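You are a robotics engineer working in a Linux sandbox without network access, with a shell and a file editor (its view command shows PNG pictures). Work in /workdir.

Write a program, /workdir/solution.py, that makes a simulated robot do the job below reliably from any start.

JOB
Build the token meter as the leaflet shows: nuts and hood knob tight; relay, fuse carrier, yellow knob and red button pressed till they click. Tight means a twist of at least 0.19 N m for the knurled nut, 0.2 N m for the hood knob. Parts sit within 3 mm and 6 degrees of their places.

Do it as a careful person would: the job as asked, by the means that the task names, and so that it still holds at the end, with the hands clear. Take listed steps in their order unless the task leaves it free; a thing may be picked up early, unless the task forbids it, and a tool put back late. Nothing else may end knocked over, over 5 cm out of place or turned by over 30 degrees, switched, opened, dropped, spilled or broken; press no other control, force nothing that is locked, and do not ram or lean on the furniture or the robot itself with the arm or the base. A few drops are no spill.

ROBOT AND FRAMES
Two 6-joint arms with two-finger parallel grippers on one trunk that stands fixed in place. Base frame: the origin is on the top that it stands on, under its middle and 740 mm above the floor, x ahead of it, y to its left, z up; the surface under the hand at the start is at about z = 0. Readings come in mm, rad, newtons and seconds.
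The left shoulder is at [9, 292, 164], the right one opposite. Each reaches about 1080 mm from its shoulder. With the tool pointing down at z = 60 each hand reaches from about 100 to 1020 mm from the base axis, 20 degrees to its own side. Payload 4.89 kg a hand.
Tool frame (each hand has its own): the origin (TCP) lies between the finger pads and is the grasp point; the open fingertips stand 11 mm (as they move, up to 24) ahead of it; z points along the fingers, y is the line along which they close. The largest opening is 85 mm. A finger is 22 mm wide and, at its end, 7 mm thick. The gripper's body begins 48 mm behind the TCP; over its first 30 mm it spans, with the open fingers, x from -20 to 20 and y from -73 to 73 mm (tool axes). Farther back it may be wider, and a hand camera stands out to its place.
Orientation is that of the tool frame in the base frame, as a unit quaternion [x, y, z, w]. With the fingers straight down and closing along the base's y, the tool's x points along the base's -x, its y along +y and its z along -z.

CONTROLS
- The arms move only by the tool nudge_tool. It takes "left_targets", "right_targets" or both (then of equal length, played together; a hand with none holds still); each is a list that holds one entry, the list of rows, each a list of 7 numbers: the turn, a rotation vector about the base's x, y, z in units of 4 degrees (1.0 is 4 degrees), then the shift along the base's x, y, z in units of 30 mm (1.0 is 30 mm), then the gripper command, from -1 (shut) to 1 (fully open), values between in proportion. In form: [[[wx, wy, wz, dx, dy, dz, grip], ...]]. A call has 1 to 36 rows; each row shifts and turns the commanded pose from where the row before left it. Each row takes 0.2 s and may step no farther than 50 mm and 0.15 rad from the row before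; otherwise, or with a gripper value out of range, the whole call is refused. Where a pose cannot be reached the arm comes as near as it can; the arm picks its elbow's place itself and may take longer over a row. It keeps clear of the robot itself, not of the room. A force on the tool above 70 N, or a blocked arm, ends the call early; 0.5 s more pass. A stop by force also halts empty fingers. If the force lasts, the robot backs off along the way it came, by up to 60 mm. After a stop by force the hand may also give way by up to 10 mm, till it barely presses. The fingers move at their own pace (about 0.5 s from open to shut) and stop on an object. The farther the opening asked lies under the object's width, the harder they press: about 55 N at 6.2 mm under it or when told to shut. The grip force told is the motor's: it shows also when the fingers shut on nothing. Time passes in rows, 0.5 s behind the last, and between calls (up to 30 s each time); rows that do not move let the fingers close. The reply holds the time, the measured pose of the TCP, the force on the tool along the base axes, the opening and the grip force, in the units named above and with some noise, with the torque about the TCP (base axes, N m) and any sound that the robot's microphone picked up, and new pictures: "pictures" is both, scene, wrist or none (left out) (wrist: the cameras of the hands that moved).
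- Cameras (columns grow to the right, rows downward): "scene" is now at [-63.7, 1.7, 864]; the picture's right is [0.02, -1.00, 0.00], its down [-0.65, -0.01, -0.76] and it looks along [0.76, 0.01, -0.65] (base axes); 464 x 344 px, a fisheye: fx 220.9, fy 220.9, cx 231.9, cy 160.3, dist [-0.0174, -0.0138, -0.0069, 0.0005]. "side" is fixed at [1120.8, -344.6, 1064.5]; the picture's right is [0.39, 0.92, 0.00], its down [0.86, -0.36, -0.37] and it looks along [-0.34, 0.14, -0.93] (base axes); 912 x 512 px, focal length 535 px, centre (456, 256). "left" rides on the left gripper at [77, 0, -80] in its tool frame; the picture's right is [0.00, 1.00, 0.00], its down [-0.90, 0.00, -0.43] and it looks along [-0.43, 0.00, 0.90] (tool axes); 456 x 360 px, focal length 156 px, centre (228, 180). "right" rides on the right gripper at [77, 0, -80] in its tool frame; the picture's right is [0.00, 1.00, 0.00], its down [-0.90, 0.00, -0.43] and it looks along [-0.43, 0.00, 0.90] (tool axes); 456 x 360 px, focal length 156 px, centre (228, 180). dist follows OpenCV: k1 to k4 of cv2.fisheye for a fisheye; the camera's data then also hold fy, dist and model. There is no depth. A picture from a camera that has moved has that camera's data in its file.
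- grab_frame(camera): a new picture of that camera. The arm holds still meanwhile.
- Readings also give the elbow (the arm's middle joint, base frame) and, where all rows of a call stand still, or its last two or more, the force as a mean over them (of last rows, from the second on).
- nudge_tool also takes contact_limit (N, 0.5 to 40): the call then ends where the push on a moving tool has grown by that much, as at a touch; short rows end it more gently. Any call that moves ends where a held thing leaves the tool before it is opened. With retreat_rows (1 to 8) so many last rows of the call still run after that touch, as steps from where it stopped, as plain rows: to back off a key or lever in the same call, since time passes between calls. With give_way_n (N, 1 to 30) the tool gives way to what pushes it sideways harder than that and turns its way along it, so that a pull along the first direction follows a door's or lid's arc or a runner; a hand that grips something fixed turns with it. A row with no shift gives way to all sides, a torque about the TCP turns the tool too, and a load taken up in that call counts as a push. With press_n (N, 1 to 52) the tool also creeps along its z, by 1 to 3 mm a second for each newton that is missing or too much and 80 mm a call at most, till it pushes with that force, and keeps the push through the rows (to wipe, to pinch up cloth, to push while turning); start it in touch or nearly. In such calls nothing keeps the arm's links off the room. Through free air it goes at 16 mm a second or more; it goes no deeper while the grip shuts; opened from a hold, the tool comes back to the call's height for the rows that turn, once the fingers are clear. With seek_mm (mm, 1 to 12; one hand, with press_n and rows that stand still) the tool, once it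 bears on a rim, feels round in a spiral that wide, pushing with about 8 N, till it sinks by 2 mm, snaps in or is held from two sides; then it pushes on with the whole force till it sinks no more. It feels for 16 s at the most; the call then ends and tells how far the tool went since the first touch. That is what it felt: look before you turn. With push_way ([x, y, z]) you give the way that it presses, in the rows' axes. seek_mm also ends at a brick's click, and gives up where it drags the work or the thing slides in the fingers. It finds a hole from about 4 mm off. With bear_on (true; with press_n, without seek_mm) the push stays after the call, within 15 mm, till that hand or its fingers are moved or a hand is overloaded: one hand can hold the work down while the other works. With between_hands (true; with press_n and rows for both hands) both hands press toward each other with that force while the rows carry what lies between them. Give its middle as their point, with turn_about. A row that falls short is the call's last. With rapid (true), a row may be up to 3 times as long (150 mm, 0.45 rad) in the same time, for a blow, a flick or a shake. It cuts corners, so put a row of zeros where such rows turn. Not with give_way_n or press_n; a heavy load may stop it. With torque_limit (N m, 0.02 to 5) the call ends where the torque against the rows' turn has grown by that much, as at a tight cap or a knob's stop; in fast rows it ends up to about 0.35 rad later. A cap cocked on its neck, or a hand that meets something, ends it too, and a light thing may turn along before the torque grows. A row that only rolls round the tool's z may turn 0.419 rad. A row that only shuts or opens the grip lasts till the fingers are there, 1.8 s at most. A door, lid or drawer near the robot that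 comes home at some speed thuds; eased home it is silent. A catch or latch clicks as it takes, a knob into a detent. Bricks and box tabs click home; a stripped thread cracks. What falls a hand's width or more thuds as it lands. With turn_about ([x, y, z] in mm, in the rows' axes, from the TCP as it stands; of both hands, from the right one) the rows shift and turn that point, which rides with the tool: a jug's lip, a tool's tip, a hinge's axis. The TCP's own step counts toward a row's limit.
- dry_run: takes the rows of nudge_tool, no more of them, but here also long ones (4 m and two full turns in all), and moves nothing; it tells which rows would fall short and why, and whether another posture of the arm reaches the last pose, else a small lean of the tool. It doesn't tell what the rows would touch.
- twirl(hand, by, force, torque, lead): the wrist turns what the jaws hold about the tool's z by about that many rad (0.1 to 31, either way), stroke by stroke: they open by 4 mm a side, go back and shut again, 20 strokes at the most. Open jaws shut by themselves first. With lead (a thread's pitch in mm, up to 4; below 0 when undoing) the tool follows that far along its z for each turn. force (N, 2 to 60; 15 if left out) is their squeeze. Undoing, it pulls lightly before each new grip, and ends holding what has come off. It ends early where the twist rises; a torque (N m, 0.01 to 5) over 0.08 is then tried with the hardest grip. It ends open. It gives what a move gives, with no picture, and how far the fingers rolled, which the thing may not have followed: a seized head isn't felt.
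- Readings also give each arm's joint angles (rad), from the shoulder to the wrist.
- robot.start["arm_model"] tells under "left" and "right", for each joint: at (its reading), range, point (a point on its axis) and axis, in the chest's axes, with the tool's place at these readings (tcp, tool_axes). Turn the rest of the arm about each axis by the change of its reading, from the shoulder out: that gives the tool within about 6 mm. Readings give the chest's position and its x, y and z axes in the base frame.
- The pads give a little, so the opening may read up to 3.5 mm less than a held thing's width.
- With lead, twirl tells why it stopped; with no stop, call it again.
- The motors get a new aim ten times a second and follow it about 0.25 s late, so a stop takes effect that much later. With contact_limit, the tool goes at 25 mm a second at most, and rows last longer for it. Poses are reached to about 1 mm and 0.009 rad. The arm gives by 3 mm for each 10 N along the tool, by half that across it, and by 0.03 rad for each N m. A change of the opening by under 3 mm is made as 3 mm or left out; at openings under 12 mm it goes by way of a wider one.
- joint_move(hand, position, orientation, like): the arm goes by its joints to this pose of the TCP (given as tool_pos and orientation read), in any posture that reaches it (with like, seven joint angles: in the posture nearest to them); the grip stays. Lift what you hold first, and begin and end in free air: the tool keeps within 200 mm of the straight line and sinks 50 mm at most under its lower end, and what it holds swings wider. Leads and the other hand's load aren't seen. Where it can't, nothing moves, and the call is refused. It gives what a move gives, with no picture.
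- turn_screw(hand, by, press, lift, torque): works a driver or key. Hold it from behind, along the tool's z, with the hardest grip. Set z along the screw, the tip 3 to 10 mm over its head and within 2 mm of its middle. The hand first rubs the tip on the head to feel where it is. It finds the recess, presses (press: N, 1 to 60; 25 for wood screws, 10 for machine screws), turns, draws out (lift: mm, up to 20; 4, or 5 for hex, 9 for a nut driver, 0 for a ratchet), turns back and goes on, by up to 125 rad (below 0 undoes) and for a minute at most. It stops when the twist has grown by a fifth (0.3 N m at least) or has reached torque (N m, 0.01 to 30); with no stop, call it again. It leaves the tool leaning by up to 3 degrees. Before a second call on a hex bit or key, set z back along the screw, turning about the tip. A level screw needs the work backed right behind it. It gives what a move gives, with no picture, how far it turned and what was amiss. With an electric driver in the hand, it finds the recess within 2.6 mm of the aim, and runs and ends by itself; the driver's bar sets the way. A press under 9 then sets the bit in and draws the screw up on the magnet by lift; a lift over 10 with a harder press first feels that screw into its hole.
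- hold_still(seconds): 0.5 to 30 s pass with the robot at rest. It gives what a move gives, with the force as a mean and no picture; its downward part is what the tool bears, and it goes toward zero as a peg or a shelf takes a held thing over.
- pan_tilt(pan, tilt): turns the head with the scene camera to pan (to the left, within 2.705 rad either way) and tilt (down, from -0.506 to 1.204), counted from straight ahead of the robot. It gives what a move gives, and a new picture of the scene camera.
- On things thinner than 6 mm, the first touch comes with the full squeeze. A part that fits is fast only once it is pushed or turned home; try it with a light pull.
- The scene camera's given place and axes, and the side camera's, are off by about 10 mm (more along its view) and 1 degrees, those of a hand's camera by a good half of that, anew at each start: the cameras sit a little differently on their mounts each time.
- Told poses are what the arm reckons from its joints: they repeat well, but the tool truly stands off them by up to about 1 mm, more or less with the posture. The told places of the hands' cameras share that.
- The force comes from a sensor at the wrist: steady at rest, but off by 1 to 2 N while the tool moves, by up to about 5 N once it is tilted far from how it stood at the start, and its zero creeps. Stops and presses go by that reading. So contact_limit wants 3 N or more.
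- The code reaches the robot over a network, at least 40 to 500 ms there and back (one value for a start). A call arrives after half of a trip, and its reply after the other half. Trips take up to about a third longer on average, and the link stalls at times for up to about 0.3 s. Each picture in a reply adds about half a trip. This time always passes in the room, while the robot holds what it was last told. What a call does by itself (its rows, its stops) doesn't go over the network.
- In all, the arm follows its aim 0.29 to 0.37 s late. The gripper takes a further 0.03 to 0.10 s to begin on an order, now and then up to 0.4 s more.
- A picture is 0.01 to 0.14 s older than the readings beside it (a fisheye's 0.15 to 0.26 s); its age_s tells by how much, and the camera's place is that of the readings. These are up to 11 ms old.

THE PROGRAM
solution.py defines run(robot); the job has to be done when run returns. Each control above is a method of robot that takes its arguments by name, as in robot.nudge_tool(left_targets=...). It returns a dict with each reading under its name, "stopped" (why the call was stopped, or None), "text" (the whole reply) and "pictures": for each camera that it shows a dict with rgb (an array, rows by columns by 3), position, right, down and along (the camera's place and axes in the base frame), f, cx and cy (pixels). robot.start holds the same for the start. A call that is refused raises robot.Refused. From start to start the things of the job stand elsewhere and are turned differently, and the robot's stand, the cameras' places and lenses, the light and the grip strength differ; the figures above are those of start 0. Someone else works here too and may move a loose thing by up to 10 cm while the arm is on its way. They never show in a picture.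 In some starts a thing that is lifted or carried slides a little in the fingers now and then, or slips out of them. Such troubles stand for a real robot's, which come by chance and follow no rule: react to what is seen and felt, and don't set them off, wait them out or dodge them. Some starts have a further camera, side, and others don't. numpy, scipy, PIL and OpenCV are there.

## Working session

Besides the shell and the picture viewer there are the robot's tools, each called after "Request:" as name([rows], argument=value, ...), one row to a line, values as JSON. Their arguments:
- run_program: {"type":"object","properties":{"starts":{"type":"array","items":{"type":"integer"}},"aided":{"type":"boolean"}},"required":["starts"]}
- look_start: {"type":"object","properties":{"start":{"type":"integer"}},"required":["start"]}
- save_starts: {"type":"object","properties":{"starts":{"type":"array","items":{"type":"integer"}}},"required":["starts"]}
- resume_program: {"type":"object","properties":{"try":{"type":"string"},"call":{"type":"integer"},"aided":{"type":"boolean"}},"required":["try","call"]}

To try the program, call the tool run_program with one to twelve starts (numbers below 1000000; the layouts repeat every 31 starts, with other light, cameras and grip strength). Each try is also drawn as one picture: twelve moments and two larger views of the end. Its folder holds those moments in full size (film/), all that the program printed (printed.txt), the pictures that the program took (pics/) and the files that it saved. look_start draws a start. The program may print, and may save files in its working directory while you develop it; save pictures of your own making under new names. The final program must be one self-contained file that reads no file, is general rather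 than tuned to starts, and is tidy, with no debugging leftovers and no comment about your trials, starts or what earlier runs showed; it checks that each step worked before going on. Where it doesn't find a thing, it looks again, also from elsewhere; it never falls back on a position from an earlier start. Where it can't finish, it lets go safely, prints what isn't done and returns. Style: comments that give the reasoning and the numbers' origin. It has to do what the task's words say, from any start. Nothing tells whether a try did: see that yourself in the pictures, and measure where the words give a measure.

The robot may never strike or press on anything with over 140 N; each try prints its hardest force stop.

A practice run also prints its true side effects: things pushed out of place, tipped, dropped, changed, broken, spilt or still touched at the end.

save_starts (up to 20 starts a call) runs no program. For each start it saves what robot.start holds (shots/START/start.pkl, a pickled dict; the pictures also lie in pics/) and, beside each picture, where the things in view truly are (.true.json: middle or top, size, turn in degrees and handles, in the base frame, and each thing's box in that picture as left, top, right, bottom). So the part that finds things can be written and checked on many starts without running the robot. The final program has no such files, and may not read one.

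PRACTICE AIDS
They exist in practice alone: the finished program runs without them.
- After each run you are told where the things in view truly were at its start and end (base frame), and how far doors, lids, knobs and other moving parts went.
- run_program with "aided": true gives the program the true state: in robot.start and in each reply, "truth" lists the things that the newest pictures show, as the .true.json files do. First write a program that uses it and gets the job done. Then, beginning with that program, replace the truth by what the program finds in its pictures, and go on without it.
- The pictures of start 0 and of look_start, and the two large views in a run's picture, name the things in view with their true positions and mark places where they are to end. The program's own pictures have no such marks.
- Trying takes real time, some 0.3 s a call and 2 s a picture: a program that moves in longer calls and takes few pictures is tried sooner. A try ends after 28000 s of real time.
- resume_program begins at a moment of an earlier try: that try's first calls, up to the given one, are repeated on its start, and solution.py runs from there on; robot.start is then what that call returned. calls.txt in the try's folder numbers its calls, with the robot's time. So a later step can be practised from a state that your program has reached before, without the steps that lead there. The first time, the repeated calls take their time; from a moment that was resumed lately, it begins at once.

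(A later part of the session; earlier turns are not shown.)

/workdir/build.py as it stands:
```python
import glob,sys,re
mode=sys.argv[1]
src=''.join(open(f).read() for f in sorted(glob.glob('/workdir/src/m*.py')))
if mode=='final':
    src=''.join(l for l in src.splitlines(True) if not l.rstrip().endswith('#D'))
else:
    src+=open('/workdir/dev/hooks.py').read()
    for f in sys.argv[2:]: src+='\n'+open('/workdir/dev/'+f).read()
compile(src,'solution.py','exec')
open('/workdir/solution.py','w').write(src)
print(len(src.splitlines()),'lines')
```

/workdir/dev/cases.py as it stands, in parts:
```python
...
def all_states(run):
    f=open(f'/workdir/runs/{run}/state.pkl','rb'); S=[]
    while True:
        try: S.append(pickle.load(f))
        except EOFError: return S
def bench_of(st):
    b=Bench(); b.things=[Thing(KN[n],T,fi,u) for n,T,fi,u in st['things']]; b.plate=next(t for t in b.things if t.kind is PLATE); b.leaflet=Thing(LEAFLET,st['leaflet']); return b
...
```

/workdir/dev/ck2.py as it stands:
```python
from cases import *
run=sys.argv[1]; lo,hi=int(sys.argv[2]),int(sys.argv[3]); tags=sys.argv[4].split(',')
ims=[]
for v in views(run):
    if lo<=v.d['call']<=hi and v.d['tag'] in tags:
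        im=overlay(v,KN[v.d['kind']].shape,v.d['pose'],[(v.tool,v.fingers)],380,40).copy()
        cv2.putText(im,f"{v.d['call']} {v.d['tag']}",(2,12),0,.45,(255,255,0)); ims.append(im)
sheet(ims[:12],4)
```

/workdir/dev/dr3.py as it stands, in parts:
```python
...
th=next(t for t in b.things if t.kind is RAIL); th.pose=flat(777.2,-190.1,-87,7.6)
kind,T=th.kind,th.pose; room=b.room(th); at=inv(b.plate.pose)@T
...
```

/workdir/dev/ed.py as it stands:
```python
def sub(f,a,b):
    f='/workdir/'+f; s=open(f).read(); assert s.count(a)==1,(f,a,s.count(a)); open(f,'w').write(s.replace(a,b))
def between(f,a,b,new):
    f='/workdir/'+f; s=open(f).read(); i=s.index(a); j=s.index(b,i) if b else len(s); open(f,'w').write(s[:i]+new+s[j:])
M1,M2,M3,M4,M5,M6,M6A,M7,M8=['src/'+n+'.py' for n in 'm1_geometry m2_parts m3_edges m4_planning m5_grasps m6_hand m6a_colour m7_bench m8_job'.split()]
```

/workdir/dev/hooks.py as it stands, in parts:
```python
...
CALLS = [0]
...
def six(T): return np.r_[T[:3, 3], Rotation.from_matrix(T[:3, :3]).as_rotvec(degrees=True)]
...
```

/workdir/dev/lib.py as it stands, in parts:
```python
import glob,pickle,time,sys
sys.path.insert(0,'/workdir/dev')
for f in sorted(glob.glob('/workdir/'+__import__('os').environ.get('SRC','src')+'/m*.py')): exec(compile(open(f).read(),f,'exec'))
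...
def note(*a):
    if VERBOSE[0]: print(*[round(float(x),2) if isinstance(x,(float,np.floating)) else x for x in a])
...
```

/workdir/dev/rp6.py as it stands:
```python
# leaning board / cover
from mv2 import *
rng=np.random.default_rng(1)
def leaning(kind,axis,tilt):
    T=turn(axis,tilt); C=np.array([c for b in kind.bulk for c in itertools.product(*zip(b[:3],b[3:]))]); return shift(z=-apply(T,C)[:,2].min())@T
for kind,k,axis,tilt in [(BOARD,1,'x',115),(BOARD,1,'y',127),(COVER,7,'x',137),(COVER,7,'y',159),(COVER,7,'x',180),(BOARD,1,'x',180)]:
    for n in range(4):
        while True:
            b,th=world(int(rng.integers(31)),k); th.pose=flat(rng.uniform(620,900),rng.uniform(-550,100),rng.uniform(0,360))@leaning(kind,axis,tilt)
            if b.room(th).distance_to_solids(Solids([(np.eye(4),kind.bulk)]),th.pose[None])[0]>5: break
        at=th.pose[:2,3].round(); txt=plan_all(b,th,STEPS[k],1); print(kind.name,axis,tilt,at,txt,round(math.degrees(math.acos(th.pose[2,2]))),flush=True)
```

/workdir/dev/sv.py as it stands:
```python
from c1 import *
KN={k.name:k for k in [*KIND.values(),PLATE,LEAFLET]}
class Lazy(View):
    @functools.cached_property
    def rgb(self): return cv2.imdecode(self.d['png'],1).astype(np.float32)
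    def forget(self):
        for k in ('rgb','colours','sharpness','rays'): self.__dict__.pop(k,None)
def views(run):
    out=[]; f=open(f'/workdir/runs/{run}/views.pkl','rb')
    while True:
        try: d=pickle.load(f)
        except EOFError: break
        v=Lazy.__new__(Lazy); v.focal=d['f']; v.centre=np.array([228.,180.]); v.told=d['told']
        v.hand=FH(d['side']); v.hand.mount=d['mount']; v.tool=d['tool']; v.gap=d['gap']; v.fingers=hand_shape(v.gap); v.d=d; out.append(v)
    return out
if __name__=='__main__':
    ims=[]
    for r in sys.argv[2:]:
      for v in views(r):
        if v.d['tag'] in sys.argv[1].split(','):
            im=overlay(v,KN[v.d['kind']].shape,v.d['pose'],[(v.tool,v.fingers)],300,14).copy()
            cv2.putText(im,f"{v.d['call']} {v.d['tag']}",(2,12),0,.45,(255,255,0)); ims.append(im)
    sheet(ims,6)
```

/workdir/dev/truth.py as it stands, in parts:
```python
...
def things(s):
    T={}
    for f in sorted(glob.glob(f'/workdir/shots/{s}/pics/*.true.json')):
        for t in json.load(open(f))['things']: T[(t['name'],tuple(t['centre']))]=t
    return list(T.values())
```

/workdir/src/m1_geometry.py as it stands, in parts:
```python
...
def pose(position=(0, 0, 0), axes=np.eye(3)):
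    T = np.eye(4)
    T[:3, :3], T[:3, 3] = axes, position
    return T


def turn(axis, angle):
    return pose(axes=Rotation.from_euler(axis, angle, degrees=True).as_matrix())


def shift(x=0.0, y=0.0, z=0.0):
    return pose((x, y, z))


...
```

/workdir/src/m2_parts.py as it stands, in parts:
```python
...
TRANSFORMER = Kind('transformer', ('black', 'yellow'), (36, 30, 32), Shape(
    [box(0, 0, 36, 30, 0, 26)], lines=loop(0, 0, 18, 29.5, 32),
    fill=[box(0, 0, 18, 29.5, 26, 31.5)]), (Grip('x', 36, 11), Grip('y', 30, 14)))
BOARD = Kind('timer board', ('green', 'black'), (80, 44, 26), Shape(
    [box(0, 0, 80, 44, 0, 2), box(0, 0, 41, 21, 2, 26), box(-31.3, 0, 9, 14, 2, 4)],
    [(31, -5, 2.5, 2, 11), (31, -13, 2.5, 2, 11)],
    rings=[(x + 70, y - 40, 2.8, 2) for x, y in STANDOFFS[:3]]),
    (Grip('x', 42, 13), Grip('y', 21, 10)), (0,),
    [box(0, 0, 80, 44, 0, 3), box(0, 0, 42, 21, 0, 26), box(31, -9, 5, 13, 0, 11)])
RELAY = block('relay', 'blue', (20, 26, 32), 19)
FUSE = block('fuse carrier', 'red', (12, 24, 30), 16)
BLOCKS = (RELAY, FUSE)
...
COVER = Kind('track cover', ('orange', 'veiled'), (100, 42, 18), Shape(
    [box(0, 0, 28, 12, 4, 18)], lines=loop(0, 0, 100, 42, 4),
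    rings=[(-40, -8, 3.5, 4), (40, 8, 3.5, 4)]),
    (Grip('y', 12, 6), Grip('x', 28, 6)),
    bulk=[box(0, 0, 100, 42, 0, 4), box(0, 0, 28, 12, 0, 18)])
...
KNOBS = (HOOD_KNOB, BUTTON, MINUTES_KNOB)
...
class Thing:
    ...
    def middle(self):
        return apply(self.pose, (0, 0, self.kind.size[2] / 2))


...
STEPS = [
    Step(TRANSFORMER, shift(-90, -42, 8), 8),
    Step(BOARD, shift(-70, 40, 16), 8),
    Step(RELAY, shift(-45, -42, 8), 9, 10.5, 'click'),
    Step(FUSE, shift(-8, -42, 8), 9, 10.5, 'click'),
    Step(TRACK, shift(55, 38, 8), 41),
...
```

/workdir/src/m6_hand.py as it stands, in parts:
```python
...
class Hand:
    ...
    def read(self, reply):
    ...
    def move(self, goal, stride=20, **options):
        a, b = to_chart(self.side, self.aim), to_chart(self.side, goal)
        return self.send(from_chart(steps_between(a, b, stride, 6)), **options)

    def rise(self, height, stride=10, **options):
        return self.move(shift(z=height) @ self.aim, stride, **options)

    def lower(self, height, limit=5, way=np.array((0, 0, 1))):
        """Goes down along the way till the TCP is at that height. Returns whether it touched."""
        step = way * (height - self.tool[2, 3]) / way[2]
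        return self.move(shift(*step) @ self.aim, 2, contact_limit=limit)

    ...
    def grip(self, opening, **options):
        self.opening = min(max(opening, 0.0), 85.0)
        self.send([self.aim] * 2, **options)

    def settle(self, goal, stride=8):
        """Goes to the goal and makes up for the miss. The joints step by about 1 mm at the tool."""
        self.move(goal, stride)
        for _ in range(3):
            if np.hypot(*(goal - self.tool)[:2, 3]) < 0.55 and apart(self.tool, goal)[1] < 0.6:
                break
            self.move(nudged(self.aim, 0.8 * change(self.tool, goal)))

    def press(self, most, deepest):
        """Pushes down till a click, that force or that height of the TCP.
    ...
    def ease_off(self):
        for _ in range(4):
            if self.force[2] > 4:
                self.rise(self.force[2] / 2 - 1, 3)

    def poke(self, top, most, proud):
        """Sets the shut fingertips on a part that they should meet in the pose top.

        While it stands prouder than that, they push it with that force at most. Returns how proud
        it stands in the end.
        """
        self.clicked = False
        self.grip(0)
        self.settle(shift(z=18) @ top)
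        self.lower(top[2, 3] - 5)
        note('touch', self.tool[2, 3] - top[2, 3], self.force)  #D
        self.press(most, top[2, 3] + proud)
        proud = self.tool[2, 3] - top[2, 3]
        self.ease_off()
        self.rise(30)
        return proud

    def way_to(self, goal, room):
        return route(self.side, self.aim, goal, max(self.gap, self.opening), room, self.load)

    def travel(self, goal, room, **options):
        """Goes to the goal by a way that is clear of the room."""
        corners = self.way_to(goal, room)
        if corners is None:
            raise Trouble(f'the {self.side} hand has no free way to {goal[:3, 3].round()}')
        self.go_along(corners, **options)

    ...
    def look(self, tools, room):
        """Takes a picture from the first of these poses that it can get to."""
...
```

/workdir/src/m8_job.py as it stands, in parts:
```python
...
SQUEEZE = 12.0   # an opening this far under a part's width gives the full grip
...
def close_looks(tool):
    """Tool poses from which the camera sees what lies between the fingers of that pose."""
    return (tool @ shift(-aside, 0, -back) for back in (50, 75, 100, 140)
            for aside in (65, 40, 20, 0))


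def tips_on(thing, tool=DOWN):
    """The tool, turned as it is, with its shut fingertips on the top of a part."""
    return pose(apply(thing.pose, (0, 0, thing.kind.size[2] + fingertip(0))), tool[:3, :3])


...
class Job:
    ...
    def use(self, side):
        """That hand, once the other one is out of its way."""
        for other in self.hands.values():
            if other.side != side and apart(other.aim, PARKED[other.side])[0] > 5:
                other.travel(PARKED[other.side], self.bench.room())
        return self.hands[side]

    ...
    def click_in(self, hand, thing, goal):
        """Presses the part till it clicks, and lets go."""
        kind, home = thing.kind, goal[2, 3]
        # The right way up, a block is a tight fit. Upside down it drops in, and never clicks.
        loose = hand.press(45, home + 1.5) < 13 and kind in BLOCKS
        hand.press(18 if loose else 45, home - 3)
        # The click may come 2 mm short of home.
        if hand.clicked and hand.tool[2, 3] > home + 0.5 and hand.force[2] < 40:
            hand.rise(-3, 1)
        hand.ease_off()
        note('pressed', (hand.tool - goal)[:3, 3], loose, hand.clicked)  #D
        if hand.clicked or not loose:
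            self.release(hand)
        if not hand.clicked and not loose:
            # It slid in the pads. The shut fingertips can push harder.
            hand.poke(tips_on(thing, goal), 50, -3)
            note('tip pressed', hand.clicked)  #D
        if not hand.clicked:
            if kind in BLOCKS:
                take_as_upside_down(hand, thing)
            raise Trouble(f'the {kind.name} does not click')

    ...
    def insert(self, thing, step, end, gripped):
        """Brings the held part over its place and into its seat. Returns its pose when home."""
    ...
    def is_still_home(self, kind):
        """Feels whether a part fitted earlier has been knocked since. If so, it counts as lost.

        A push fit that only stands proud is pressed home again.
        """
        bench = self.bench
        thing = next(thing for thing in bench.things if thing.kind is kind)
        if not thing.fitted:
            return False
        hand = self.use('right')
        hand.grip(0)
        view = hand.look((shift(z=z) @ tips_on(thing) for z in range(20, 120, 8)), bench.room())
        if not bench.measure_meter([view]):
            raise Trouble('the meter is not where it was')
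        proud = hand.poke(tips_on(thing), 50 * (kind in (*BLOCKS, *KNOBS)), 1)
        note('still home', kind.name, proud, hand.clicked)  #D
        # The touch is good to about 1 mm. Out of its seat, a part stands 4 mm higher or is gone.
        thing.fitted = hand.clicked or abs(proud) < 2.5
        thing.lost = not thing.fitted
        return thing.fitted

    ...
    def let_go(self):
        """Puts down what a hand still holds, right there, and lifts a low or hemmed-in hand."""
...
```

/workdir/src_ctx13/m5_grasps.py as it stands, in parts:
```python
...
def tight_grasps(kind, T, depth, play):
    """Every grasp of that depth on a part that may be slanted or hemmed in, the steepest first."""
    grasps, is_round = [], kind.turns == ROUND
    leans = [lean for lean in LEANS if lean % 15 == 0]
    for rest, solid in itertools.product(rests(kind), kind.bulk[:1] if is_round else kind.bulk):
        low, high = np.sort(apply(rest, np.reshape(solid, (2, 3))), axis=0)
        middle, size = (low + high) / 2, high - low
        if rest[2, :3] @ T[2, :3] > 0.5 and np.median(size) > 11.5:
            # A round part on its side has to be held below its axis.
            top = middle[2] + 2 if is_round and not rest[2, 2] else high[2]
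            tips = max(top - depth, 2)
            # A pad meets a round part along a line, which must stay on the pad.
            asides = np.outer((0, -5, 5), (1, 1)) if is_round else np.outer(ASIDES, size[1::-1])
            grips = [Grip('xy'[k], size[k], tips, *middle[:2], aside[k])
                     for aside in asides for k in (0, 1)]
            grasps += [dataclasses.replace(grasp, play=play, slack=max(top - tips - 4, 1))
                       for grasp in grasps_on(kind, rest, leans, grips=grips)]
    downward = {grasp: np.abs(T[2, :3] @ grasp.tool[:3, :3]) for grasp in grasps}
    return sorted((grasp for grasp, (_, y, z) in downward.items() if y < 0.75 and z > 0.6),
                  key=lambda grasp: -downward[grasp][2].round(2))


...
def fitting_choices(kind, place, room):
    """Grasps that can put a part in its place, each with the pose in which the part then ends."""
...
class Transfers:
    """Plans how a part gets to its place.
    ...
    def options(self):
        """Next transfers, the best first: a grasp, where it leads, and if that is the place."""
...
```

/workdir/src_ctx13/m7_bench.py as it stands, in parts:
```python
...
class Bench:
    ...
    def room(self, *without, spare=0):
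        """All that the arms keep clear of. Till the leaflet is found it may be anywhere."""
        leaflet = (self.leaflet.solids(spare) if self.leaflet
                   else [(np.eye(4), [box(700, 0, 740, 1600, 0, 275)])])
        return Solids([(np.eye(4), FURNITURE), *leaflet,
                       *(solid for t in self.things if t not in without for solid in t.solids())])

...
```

View /workdir/pics/m.png

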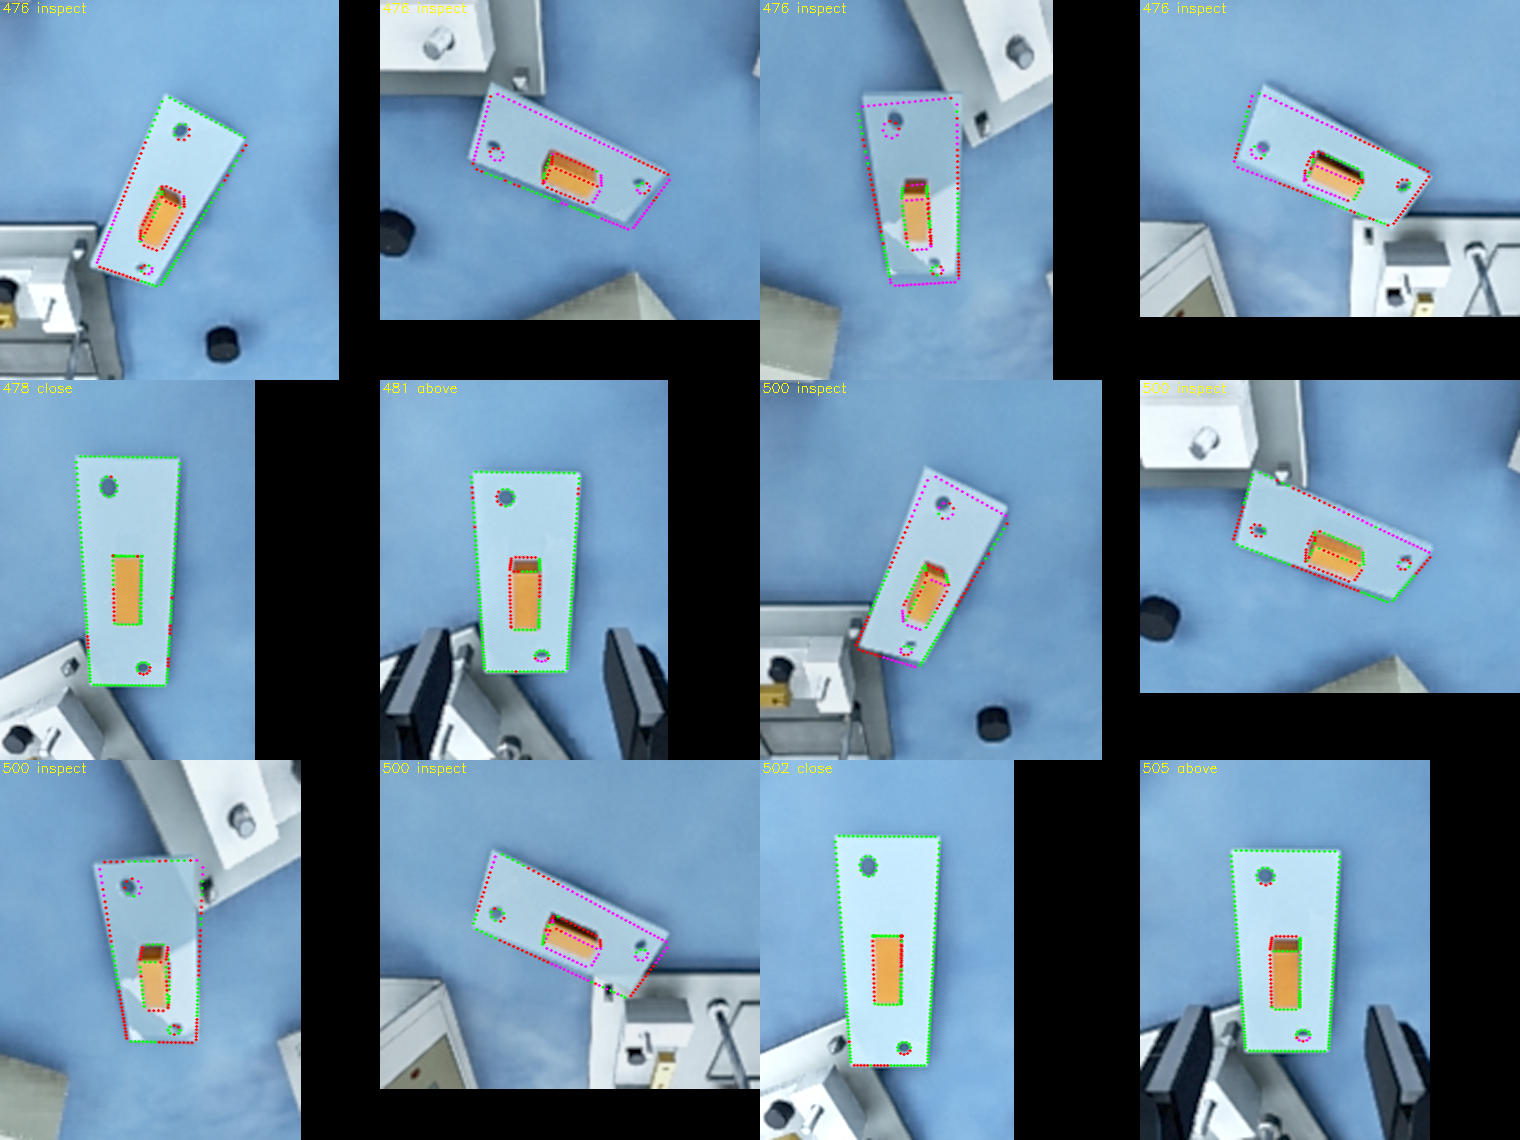

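```bash
cd /workdir && python3 - <<'EOF'
import sys
sys.path.insert(0,'/workdir/dev')
from ed import *
sub(M5,"""        if rest[2, :3] @ T[2, :3] > 0.5 and np.median(size) > 11.5:
            # A round part on its side has to be held below its axis.
            top = middle[2] + 2 if is_round and not rest[2, 2] else high[2]
            tips = max(top - depth, 2)
""","""        # A round part on its side has to be held below its axis.
        top = middle[2] + 2 if is_round and not rest[2, 2] else high[2]
        tips = max(top - depth, 2)
        # The edges of a thin plate give so little hold that they count as the shallowest grasp.
        if rest[2, :3] @ T[2, :3] > 0.5 and np.median(size) > 11.5 and top - tips > depth / 3:
""")
between(M6,"    def poke(self","    def way_to(",'''    def poke(self, top, most):
        """Sets the shut fingertips on a part, which they meet in the pose top if it is home.

        If it stands proud, they push it with up to that force. Returns how proud it is then.
        """
        self.clicked = False
        self.grip(0)
        self.settle(shift(z=18) @ top)
        self.lower(top[2, 3] - 5)
        note('touch', self.tool[2, 3] - top[2, 3], self.force)  #D
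        if most and self.tool[2, 3] > top[2, 3]:
            self.press(most, top[2, 3] - 3)
        proud = self.tool[2, 3] - top[2, 3]
        self.ease_off()
        self.rise(30)
        return proud

''')
sub(M8,"hand.poke(tips_on(thing, goal), 50, -3)","hand.poke(tips_on(thing, goal), 50)")
sub(M8,"proud = hand.poke(tips_on(thing), 50 * (kind in (*BLOCKS, *KNOBS)), 1)","proud = hand.poke(tips_on(thing), 45 if kind in (*BLOCKS, *KNOBS) else 0)")
sub(M8,"        A push fit that only stands proud is pressed home again.\n","        A push from the side can tilt a push fit without a sound. That one is pressed home again.\n")
sub(M8,"thing.fitted = hand.clicked or abs(proud) < 2.5","thing.fitted = hand.clicked or -4 < proud < 2.5")
sub(M8,"# The touch is good to about 1 mm. Out of its seat, a part stands 4 mm higher or is gone.","# The touch is good to 1.5 mm. Out of its seat, a part stands 6 mm higher or is gone.")
EOF
awk 'length>100 && !/#D/' src/*.py; sed -n 1033,1040p /dev/null; grep -A8 "touch 3.59" runs/038_start152/log.txt | cut -c1-150; grep -h -B12 "tip pressed" runs/0*/log.txt | tail -30 | cut -c1-150; cd dev; export OMP_NUM_THREADS=1 OPENBLAS_NUM_THREADS=1; cat > ck3.py <<'EOF'
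from cases import *
S=[s for s in all_states('038_start152') if s['what']=='hunt' and s['k']==7][0]
b=bench_of(S); th=b.things[S['thing']]
th.pose=pose((693.74,10.23,3.7),Rotation.from_rotvec(np.radians((-4.72,-2.2,-26.83))).as_matrix()); th.lost=False
step=STEPS[7]; place=b.plate.pose@step.place; fits=list(fitting_choices(COVER,place,b.room(*b.things)))
g,end,home=next(Transfers(th,fits,b.room(th)).options()); print(g.width,g.play,g.slack,six(g.tool),six(end))
EOF
python3 ck3.py; python3 ck2.py 038_start152 804 850 gripped,held
```

```text
[1033] touch 3.59 [-0.9  0.5  0.6]
[1034]     nudge r 3  t 3517.8 [789.4, -156.8, 65.0] F [-0.8, -0.3, 4.2] gap 0.0 46.6  
[1035]     nudge r 3  t 3519.4 [790.5, -157.1, 64.3] F [2.8, -0.4, 8.9] gap 0.0 46.2  
[1036]     nudge r 3  t 3520.9 [790.9, -157.0, 61.9] F [3.4, -0.5, 9.2] gap 0.0 46.1  
[1037]     nudge r 2  t 3522.3 [789.7, -156.7, 62.1] F [2.0, 0.2, 4.1] gap 0.0 45.2  
[1038]     nudge r 1  t 3523.4 [789.1, -156.9, 62.3] F [1.2, 0.1, 3.0] gap 0.0 46.3  
[1039]     nudge r 3  t 3524.9 [788.9, -156.8, 91.6] F [0.1, 0.5, 0.1] gap 0.0 45.1  
[1039] still home fuse carrier -0.31 False
[1040]     nudge r 23  t 3530.5 [558.6, -598.5, 341.0] F [0.4, 0.5, 0.3] gap 0.0 45.5  
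[159]     nudge r 1  t 479.6 [827.2, -193.7, 67.2] F [1.9, -0.4, 2.8] gap 0.0 42.9  
[159] tip pressed [-0.13  0.36  3.21] False
--
[175]     nudge r 3  t 557.5 [826.1, -194.0, 63.8] F [-3.0, -0.5, 10.0] gap 0.0 51.1  
[176]     nudge r 3  t 558.8 [826.1, -194.0, 63.8] F [-4.8, -1.0, 15.8] gap 0.0 51.3  
[177]     nudge r 3  t 560.0 [826.1, -194.0, 63.8] F [-6.5, -1.3, 21.6] gap 0.0 50.4  
[178]     nudge r 3  t 561.3 [826.1, -194.0, 63.8] F [-8.5, -1.6, 27.3] gap 0.0 50.7  
[179]     nudge r 3  t 562.5 [826.2, -194.0, 63.7] F [-10.2, -2.0, 32.9] gap 0.0 51.0  
[180]     nudge r 3  t 563.8 [826.2, -194.0, 63.7] F [-11.2, -2.3, 36.6] gap 0.0 51.1  
[181]     nudge r 3  t 565.0 [826.2, -194.0, 63.7] F [-13.0, -2.8, 42.0] gap 0.0 51.1  
[182]     nudge r 3  t 566.3 [826.3, -193.9, 63.7] F [-14.9, -2.8, 48.0] gap 0.0 51.1  
[183]     nudge r 3  t 567.5 [826.3, -193.9, 63.7] F [-16.7, -3.1, 53.5] gap 0.0 51.0  
[184]     nudge r 3  t 568.8 [826.4, -193.9, 63.6] F [-18.4, -3.7, 59.1] gap 0.0 50.9  
[185]     nudge r 10  t 571.5 [826.3, -193.9, 63.9] F [1.3, 0.4, 6.2] gap 0.0 51.2  
[186]     nudge r 1  t 572.3 [826.5, -193.9, 63.9] F [0.3, -0.2, 2.9] gap 0.0 50.6  
[186] tip pressed [ 0.31  0.54 -0.76] False
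--
[207]     nudge r 3  t 607.3 [828.4, -257.8, 61.7] F [-1.6, -0.5, 6.9] gap 0.0 45.4  
[208]     nudge r 3  t 608.7 [828.4, -257.8, 61.7] F [-4.1, -0.4, 12.4] gap 0.0 45.1  
[209]     nudge r 3  t 610.1 [828.4, -257.8, 61.6] F [-5.6, -0.7, 18.3] gap 0.0 44.7  
[210]     nudge r 3  t 611.5 [828.4, -257.8, 61.6] F [-7.9, -1.1, 24.1] gap 0.0 45.2  
[211]     nudge r 3  t 612.9 [828.4, -257.8, 61.5] F [-10.2, -1.1, 29.7] gap 0.0 45.0  
[212]     nudge r 3  t 614.3 [828.4, -257.8, 61.5] F [-12.1, -1.5, 35.5] gap 0.0 44.8  
[213]     nudge r 3  t 615.7 [828.4, -257.8, 61.4] F [-13.5, -1.6, 41.3] gap 0.0 45.2  
[214]     nudge r 3  t 617.1 [828.4, -257.7, 61.4] F [-12.6, -2.0, 46.5] gap 0.0 44.4  
[215]     nudge r 3  t 618.6 [828.5, -257.7, 61.3] F [-14.3, -2.4, 52.6] gap 0.0 45.0  
[216]     nudge r 3  t 620.0 [828.5, -257.7, 61.3] F [-16.5, -2.5, 58.0] gap 0.0 44.5  
[217]     nudge r 10  t 622.8 [828.7, -257.8, 61.7] F [1.9, -0.7, 4.1] gap 0.0 44.8  
[218]     nudge r 1  t 623.8 [828.3, -257.7, 61.8] F [1.6, -0.7, 3.3] gap 0.0 45.0  
[218] tip pressed [ 0.67  0.16 -0.29] False
28.0 6 8.0 [  -0.     -0.     29.87 -127.28  127.28    0.  ] [700.  20.   0.   0.   0.   0.]
```

View /workdir/pics/m.png

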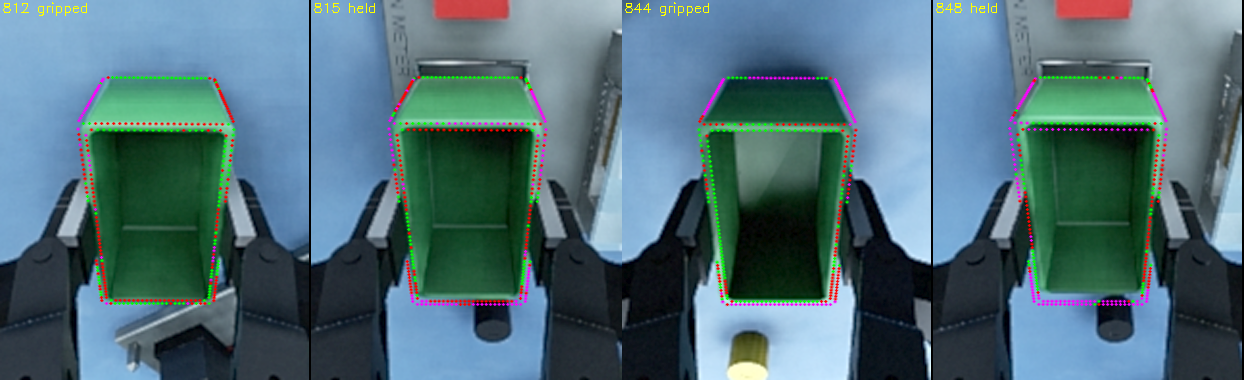

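```bash
cd /workdir/dev && export OMP_NUM_THREADS=1 OPENBLAS_NUM_THREADS=1; (SRC=src_ctx13 timeout 500 python3 rp6.py > /tmp/rp6_old.txt & timeout 500 python3 rp6.py > /tmp/rp6_new.txt; wait); wc -l /tmp/rp6_*.txt; grep -c FAIL /tmp/rp6_*.txt; diff <(sed 's/([0-9]*s)//' /tmp/rp6_old.txt) <(sed 's/([0-9]*s)//' /tmp/rp6_new.txt); cd ..; python3 build.py final; cp solution.py final_C.py; diff final_B.py final_C.py; python3 -m pyflakes solution.py 2>&1 | head; awk 'length>100' solution.py | wc -l
```

```text
  24 /tmp/rp6_new.txt
  24 /tmp/rp6_old.txt
  48 total
/tmp/rp6_new.txt:2
/tmp/rp6_old.txt:2
2193 lines
303c303
< @dataclasses.dataclass
---
> @dataclasses.dataclass(eq=False)
673c673,675
<     need, free = np.minimum((at_ends + 0.4 * away).min(1), 15), np.arange(len(grid)) < 2
---
>     # A long load does not roll, but it swings out where it turns or slides, so it gets more room.
>     wanted = 25 if Solids(load).halves.max() > 25 else 15
>     need, free = np.minimum((at_ends + 0.4 * away).min(1), wanted), np.arange(len(grid)) < 2
840,843c842,846
<         if rest[2, :3] @ T[2, :3] > 0.5 and np.median(size) > 11.5:
<             # A round part on its side has to be held below its axis.
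<             top = middle[2] + 2 if is_round and not rest[2, 2] else high[2]
<             tips = max(top - depth, 2)
---
>         # A round part on its side has to be held below its axis.
>         top = middle[2] + 2 if is_round and not rest[2, 2] else high[2]
>         tips = max(top - depth, 2)
>         # The edges of a thin plate give so little hold that they count as the shallowest grasp.
>         if rest[2, :3] @ T[2, :3] > 0.5 and np.median(size) > 11.5 and top - tips > depth / 3:
1120a1124,1139
>     def poke(self, top, most):
>         """Sets the shut fingertips on a part, which they meet in the pose top if it is home.
> 
>         If it stands proud, they push it with up to that force. Returns how proud it is then.
>         """
>         self.clicked = False
>         self.grip(0)
>         self.settle(shift(z=18) @ top)
>         self.lower(top[2, 3] - 5)
>         if most and self.tool[2, 3] > top[2, 3]:
>             self.press(most, top[2, 3] - 3)
>         proud = self.tool[2, 3] - top[2, 3]
>         self.ease_off()
>         self.rise(30)
>         return proud
> 
1674a1694,1698
> def tips_on(thing, tool=DOWN):
>     """The tool, turned as it is, with its shut fingertips on the top of a part."""
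>     return pose(apply(thing.pose, (0, 0, thing.kind.size[2] + fingertip(0))), tool[:3, :3])
> 
> 
1943,1949c1967
<             top = pose(apply(thing.pose, (0, 0, kind.size[2] + fingertip(0))), goal[:3, :3])
<             hand.grip(0)
<             hand.settle(shift(z=18) @ top)
<             hand.lower(top[2, 3] - 3)
<             hand.press(50, top[2, 3] - 3)
<             hand.ease_off()
<             hand.rise(30)
---
>             hand.poke(tips_on(thing, goal), 50)
2026a2045,2064
>     def is_still_home(self, kind):
>         """Feels whether a part fitted earlier has been knocked since. If so, it counts as lost.
> 
>         A push from the side can tilt a push fit without a sound. That one is pressed home again.
>         """
>         bench = self.bench
>         thing = next(thing for thing in bench.things if thing.kind is kind)
>         if not thing.fitted:
>             return False
>         hand = self.use('right')
>         hand.grip(0)
>         view = hand.look((shift(z=z) @ tips_on(thing) for z in range(20, 120, 8)), bench.room())
>         if not bench.measure_meter([view]):
>             raise Trouble('the meter is not where it was')
>         proud = hand.poke(tips_on(thing), 45 if kind in (*BLOCKS, *KNOBS) else 0)
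>         # The touch is good to 1.5 mm. Out of its seat, a part stands 6 mm higher or is gone.
>         thing.fitted = hand.clicked or -4 < proud < 2.5
>         thing.lost = not thing.fitted
>         return thing.fitted
> 
2081c2119,2122
<         """Repeats till the part is home. After any trouble it looks afresh at meter and part."""
---
>         """Repeats till the part is home. After any trouble it looks afresh at meter and part.
> 
>         A step that was done before is checked, and only done again if its part has come out.
>         """
2087a2129,2130
>                 if step not in self.to_do and self.is_still_home(step.kind):
>                     return
2126a2170,2172
>                 # It also hides the first four parts, which no nut holds down.
>                 for step in STEPS[:4]:
>                     self.do(step)
2129a2176,2177
>         # The red button, since the last knob may have been carried past it.
>         self.do(STEPS[-2])
python3.13: No module named pyflakes
0
```

```bash
cd /workdir && python3 - <<'EOF'
import sys
sys.path.insert(0,'/workdir/dev')
from ed import *
sub(M8,"-4 < proud < 2.5","-3.5 < proud < 2.5")
EOF
cat > dev/x_steal.py <<'EOF'
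# practice only: take a fitted part out and leave it askew, to try the recovery
_do=Job.do; _done=[]
def steal(job,kind):
    b=job.bench; step=next(s for s in STEPS if s.kind is kind)
    grasp,end=next(fitting_choices(kind,b.plate.pose@step.place,b.room(*b.things)))
    hand=job.use('right'); goal=end@grasp.tool
    hand.grip(grasp.gap); hand.travel(shift(z=50)@goal,b.room()); hand.settle(shift(z=40)@goal); hand.lower(goal[2,3]); hand.grip(grasp.width-SQUEEZE)
    for k in range(14):
        hand.rise(4,2); note('STEAL',hand.tool[2,3]-goal[2,3],hand.force,hand.gap)
        if hand.tool[2,3]>goal[2,3]+12: break
    hand.move(shift(4,0,0)@hand.aim@turn('z',8)); hand.lower(goal[2,3],4); hand.grip(hand.gap+7); hand.rise(60); hand.opening=85.0
    hand.look(close_looks(goal),b.room()); print('stole',kind.name,'picture',CALLS[0])
def do(self,step,only_fetch=False):
    if step not in self.to_do and not _done:
        _done.append(1)
        y=self.hands['right'].robot.start['right_tool_pos']
        kind=PICK.get(tuple(round(v) for v in y[:2]),FUSE)
        try: steal(self,kind)
        except Trouble as t:
            print('steal trouble',t); self.let_go()
    return _do(self,step,only_fetch)
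Job.do=do
EOF
for s in 153 154 155 157; do grep -m1 -o "right_tool_pos[^]]*]" runs/038_start$s/text.txt; head -1 runs/038_start$s/log.txt | cut -c1-120; done
```

```text
right_tool_pos: [477.0, -521.8, 399.6]
[1]     nudge r 3 {'pictures': 'wrist'} t 1.4 [477.0, -521.8, 399.6] F [0.3, -0.3, -0.1] gap 40.0 0.0  
right_tool_pos: [479.1, -426.5, 399.9]
[1]     nudge r 4 {'pictures': 'wrist'} t 1.5 [479.1, -426.5, 399.9] F [-0.4, 0.1, 0.0] gap 40.0 0.1  
right_tool_pos: [484.9, -366.7, 399.7]
[1]     nudge r 4 {'pictures': 'wrist'} t 1.7 [484.9, -366.7, 399.7] F [0.1, -0.3, -0.5] gap 40.0 0.0  
right_tool_pos: [454.0, -401.2, 399.8]
[1]     nudge r 4 {'pictures': 'wrist'} t 1.6 [454.0, -401.2, 399.8] F [0.1, -0.2, -0.7] gap 39.9 0.1  
```

```bash
cd /workdir && python3 - <<'EOF'
s=open('dev/x_steal.py').read()
s=s.replace("kind=PICK.get(tuple(round(v) for v in y[:2]),FUSE)","kind=min(((-522,FUSE),(-426,RELAY),(-367,BOARD),(-401,TRANSFORMER)),key=lambda p:abs(p[0]-y[1]))[1]")
open('dev/x_steal.py','w').write(s)
EOF
python3 build.py dev x_steal.py
```

```text
2299 lines
```

Request:
run_program(starts=[153,154,155,157])

```text
start 153: the program ran to its end; ended at 3221 s after 1051 calls; force stops 0; side effects: none; picture: runs/039_start153/film.png
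truly, at the start (base frame, mm): timer board middle [500.0, -528.0, 13.0], turned -164.0 degrees; transformer middle [886.0, -474.0, 16.0], turned -44.0 degrees; token track middle [709.0, -669.0, 12.0], turned -18.0 degrees; gauge rail middle [920.0, -299.0, 6.0], turned -46.0 degrees; round magnet middle [782.0, -444.0, 9.0], turned 57.0 degrees; track cover middle [935.0, -118.0, 9.0], turned -164.0 degrees; cash cup middle [848.0, -632.0, 20.0], turned 154.0 degrees; meter hood middle [686.0, 154.0, 41.0], turned 77.0 degrees; relay middle [669.0, -452.0, 10.0], turned -62.0 degrees; fuse carrier middle [899.0, -539.0, 6.0], turned -69.0 degrees; knurled nut middle [961.0, -44.0, 8.0], turned -40.0 degrees; knurled nut middle [759.0, -57.0, 8.0], turned 51.0 degrees; hood knob middle [657.0, -118.0, 9.0], turned -23.0 degrees; minutes knob middle [824.0, -456.0, 9.0], turned -147.0 degrees; return button middle [916.0, 40.0, 9.0], turned 134.0 degrees; meter leaflet middle [488.0, -245.0, 133.0], turned 86.0 degrees
truly, at the end (base frame, mm): timer board middle [744.0, -321.0, 29.0], turned 90.0 degrees; transformer middle [826.0, -340.0, 24.0], turned 90.0 degrees; token track middle [745.0, -196.0, 20.0], turned 90.0 degrees; gauge rail middle [757.0, -204.0, 25.0], turned -89.0 degrees; round magnet middle [736.0, -184.0, 22.0], turned 140.0 degrees; track cover middle [745.0, -195.0, 41.0], turned -90.0 degrees; cash cup middle [825.0, -188.0, 28.0], turned 91.0 degrees; meter hood middle [783.0, -250.0, 49.0], turned 90.0 degrees; relay middle [826.0, -295.0, 24.0], turned -90.0 degrees; fuse carrier middle [826.0, -258.0, 23.0], turned 91.0 degrees; knurled nut middle [754.0, -235.0, 43.0], turned -130.0 degrees; knurled nut middle [737.0, -155.0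, 43.0], turned 127.0 degrees; hood knob middle [784.0, -275.0, 78.0], turned -25.0 degrees; minutes knob middle [784.0, -338.0, 80.0], turned -44.0 degrees; return button middle [786.0, -150.0, 80.0], turned -144.0 degrees; meter leaflet middle [488.0, -245.0, 133.0], turned 86.0 degrees
relay: the fingers closed to 7.5 mm on the relay
fuse carrier: the part slipped out of the right hand
fuse carrier: the fuse carrier does not click
knurled nut: the part slipped out of the left hand
stole fuse carrier picture 717
hood knob: the part slipped out of the right hand
hood knob: the part slipped out of the right hand
The token meter is built.

start 154: the program ran to its end; ended at 2701 s after 1006 calls; force stops 0; side effects: none; picture: runs/039_start154/film.png
truly, at the start (base frame, mm): timer board middle [580.0, -651.0, 13.0], turned 85.0 degrees; transformer middle [805.0, -496.0, 16.0], turned 165.0 degrees; token track middle [939.0, -434.0, 12.0], turned 73.0 degrees; gauge rail middle [762.0, -88.0, 6.0], turned -75.0 degrees; round magnet middle [752.0, -444.0, 9.0], turned 75.0 degrees; track cover middle [946.0, -246.0, 9.0], turned 124.0 degrees; cash cup middle [918.0, -568.0, 20.0], turned -82.0 degrees; meter hood middle [783.0, 96.0, 41.0], turned -127.0 degrees; relay middle [779.0, -552.0, 10.0], turned 93.0 degrees; fuse carrier middle [809.0, -647.0, 6.0], turned -105.0 degrees; knurled nut middle [915.0, -145.0, 8.0], turned 8.0 degrees; knurled nut middle [987.0, -89.0, 8.0], turned 20.0 degrees; hood knob middle [1004.0, 19.0, 9.0], turned 8.0 degrees; minutes knob middle [982.0, -656.0, 9.0], turned 94.0 degrees; return button middle [886.0, -85.0, 9.0], turned -92.0 degrees; meter leaflet middle [495.0, -304.0, 133.0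], turned 90.0 degrees
truly, at the end (base frame, mm): timer board middle [748.0, -315.0, 29.0], turned 86.0 degrees; transformer middle [829.0, -340.0, 24.0], turned -94.0 degrees; token track middle [759.0, -191.0, 20.0], turned 86.0 degrees; gauge rail middle [770.0, -199.0, 25.0], turned -94.0 degrees; round magnet middle [750.0, -179.0, 22.0], turned 143.0 degrees; track cover middle [759.0, -190.0, 41.0], turned 86.0 degrees; cash cup middle [838.0, -189.0, 28.0], turned -94.0 degrees; meter hood middle [793.0, -247.0, 49.0], turned 86.0 degrees; relay middle [832.0, -295.0, 24.0], turned 84.0 degrees; fuse carrier middle [834.0, -258.0, 23.0], turned 86.0 degrees; knurled nut middle [764.0, -231.0, 43.0], turned 72.0 degrees; knurled nut middle [753.0, -150.0, 43.0], turned 124.0 degrees; hood knob middle [791.0, -273.0, 78.0], turned 65.0 degrees; minutes knob middle [787.0, -335.0, 80.0], turned 168.0 degrees; return button middle [802.0, -148.0, 80.0], turned 8.0 degrees; meter leaflet middle [495.0, -304.0, 133.0], turned 90.0 degrees
relay: the part slipped out of the right hand
relay: the relay does not click
stole relay picture 682
transformer: the meter is not where it was
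hood: the hood does not go into its seat
The token meter is built.

start 155: the program ran to its end; ended at 2404 s after 809 calls; force stops 0; side effects: none; picture: runs/039_start155/film.png
truly, at the start (base frame, mm): timer board middle [723.0, -383.0, 13.0], turned 101.0 degrees; transformer middle [847.0, -331.0, 16.0], turned 103.0 degrees; token track middle [899.0, -547.0, 12.0], turned 51.0 degrees; gauge rail middle [930.0, -172.0, 6.0], turned -4.0 degrees; round magnet middle [943.0, -371.0, 9.0], turned 0.0 degrees; track cover middle [970.0, -89.0, 9.0], turned 89.0 degrees; cash cup middle [717.0, -526.0, 20.0], turned -177.0 degrees; meter hood middle [830.0, 85.0, 41.0], turned -3.0 degrees; relay middle [913.0, -449.0, 10.0], turned -85.0 degrees; fuse carrier middle [831.0, -405.0, 6.0], turned -115.0 degrees; knurled nut middle [665.0, -10.0, 8.0], turned -143.0 degrees; knurled nut middle [632.0, -134.0, 8.0], turned 57.0 degrees; hood knob middle [828.0, 209.0, 9.0], turned 165.0 degrees; minutes knob middle [601.0, -546.0, 9.0], turned 175.0 degrees; return button middle [742.0, 229.0, 9.0], turned -81.0 degrees; meter leaflet middle [486.0, -231.0, 133.0], turned 86.0 degrees
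truly, at the end (base frame, mm): timer board middle [745.0, -220.0, 29.0], turned 90.0 degrees; transformer middle [826.0, -241.0, 24.0], turned -90.0 degrees; token track middle [745.0, -95.0, 20.0], turned 90.0 degrees; gauge rail middle [757.0, -102.0, 25.0], turned 90.0 degrees; round magnet middle [736.0, -83.0, 22.0], turned 91.0 degrees; track cover middle [745.0, -95.0, 41.0], turned 90.0 degrees; cash cup middle [825.0, -88.0, 28.0], turned -89.0 degrees; meter hood middle [783.0, -150.0, 49.0], turned 90.0 degrees; relay middle [826.0, -195.0, 24.0], turned 90.0 degrees; fuse carrier middle [826.0, -158.0, 23.0], turned 90.0 degrees; knurled nut middle [738.0, -55.0, 43.0], turned -83.0 degrees; knurled nut middle [754.0, -135.0, 43.0], turned 99.0 degrees; hood knob middle [784.0, -175.0, 78.0], turned -116.0 degrees; minutes knob middle [784.0, -238.0, 80.0], turned -81.0 degrees; return button middle [787.0, -50.0, 80.0], turned 16.0 degrees
stole timer board picture 522
The token meter is built.

start 157: the program ran to its end; ended at 2447 s after 970 calls; force stops 0; side effects: none; picture: runs/039_start157/film.png
truly, at the start (base frame, mm): timer board middle [812.0, -546.0, 13.0], turned -149.0 degrees; transformer middle [669.0, -593.0, 16.0], turned -37.0 degrees; token track middle [902.0, -409.0, 12.0], turned 68.0 degrees; gauge rail middle [637.0, -230.0, 6.0], turned -136.0 degrees; round magnet middle [1002.0, 35.0, 9.0], turned -119.0 degrees; track cover middle [922.0, -61.0, 9.0], turned 105.0 degrees; cash cup middle [815.0, -675.0, 20.0], turned 81.0 degrees; meter hood middle [631.0, 173.0, 41.0], turned -60.0 degrees; relay middle [685.0, -381.0, 10.0], turned -149.0 degrees; fuse carrier middle [914.0, -187.0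, 6.0], turned 11.0 degrees; knurled nut middle [967.0, 150.0, 8.0], turned 38.0 degrees; knurled nut middle [860.0, 10.0, 8.0], turned 91.0 degrees; hood knob middle [929.0, 202.0, 9.0], turned -17.0 degrees; minutes knob middle [916.0, -287.0, 9.0], turned 51.0 degrees; return button middle [801.0, 130.0, 9.0], turned -91.0 degrees; meter leaflet middle [473.0, -225.0, 133.0], turned 88.0 degrees
truly, at the end (base frame, mm): timer board middle [746.0, -271.0, 29.0], turned 90.0 degrees; transformer middle [828.0, -290.0, 24.0], turned 89.0 degrees; token track middle [748.0, -145.0, 20.0], turned 90.0 degrees; gauge rail middle [761.0, -152.0, 25.0], turned -91.0 degrees; round magnet middle [740.0, -133.0, 22.0], turned -38.0 degrees; track cover middle [748.0, -146.0, 41.0], turned 90.0 degrees; cash cup middle [827.0, -139.0, 28.0], turned 91.0 degrees; meter hood middle [786.0, -200.0, 49.0], turned 90.0 degrees; relay middle [827.0, -245.0, 24.0], turned 90.0 degrees; fuse carrier middle [827.0, -208.0, 23.0], turned -90.0 degrees; knurled nut middle [739.0, -105.0, 43.0], turned 104.0 degrees; knurled nut middle [755.0, -185.0, 43.0], turned -179.0 degrees; hood knob middle [785.0, -225.0, 78.0], turned 64.0 degrees; minutes knob middle [785.0, -288.0, 80.0], turned 130.0 degrees; return button middle [788.0, -100.0, 80.0], turned 17.0 degrees
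fuse carrier: the fuse carrier does not click
stole transformer picture 721
The token meter is built.
```

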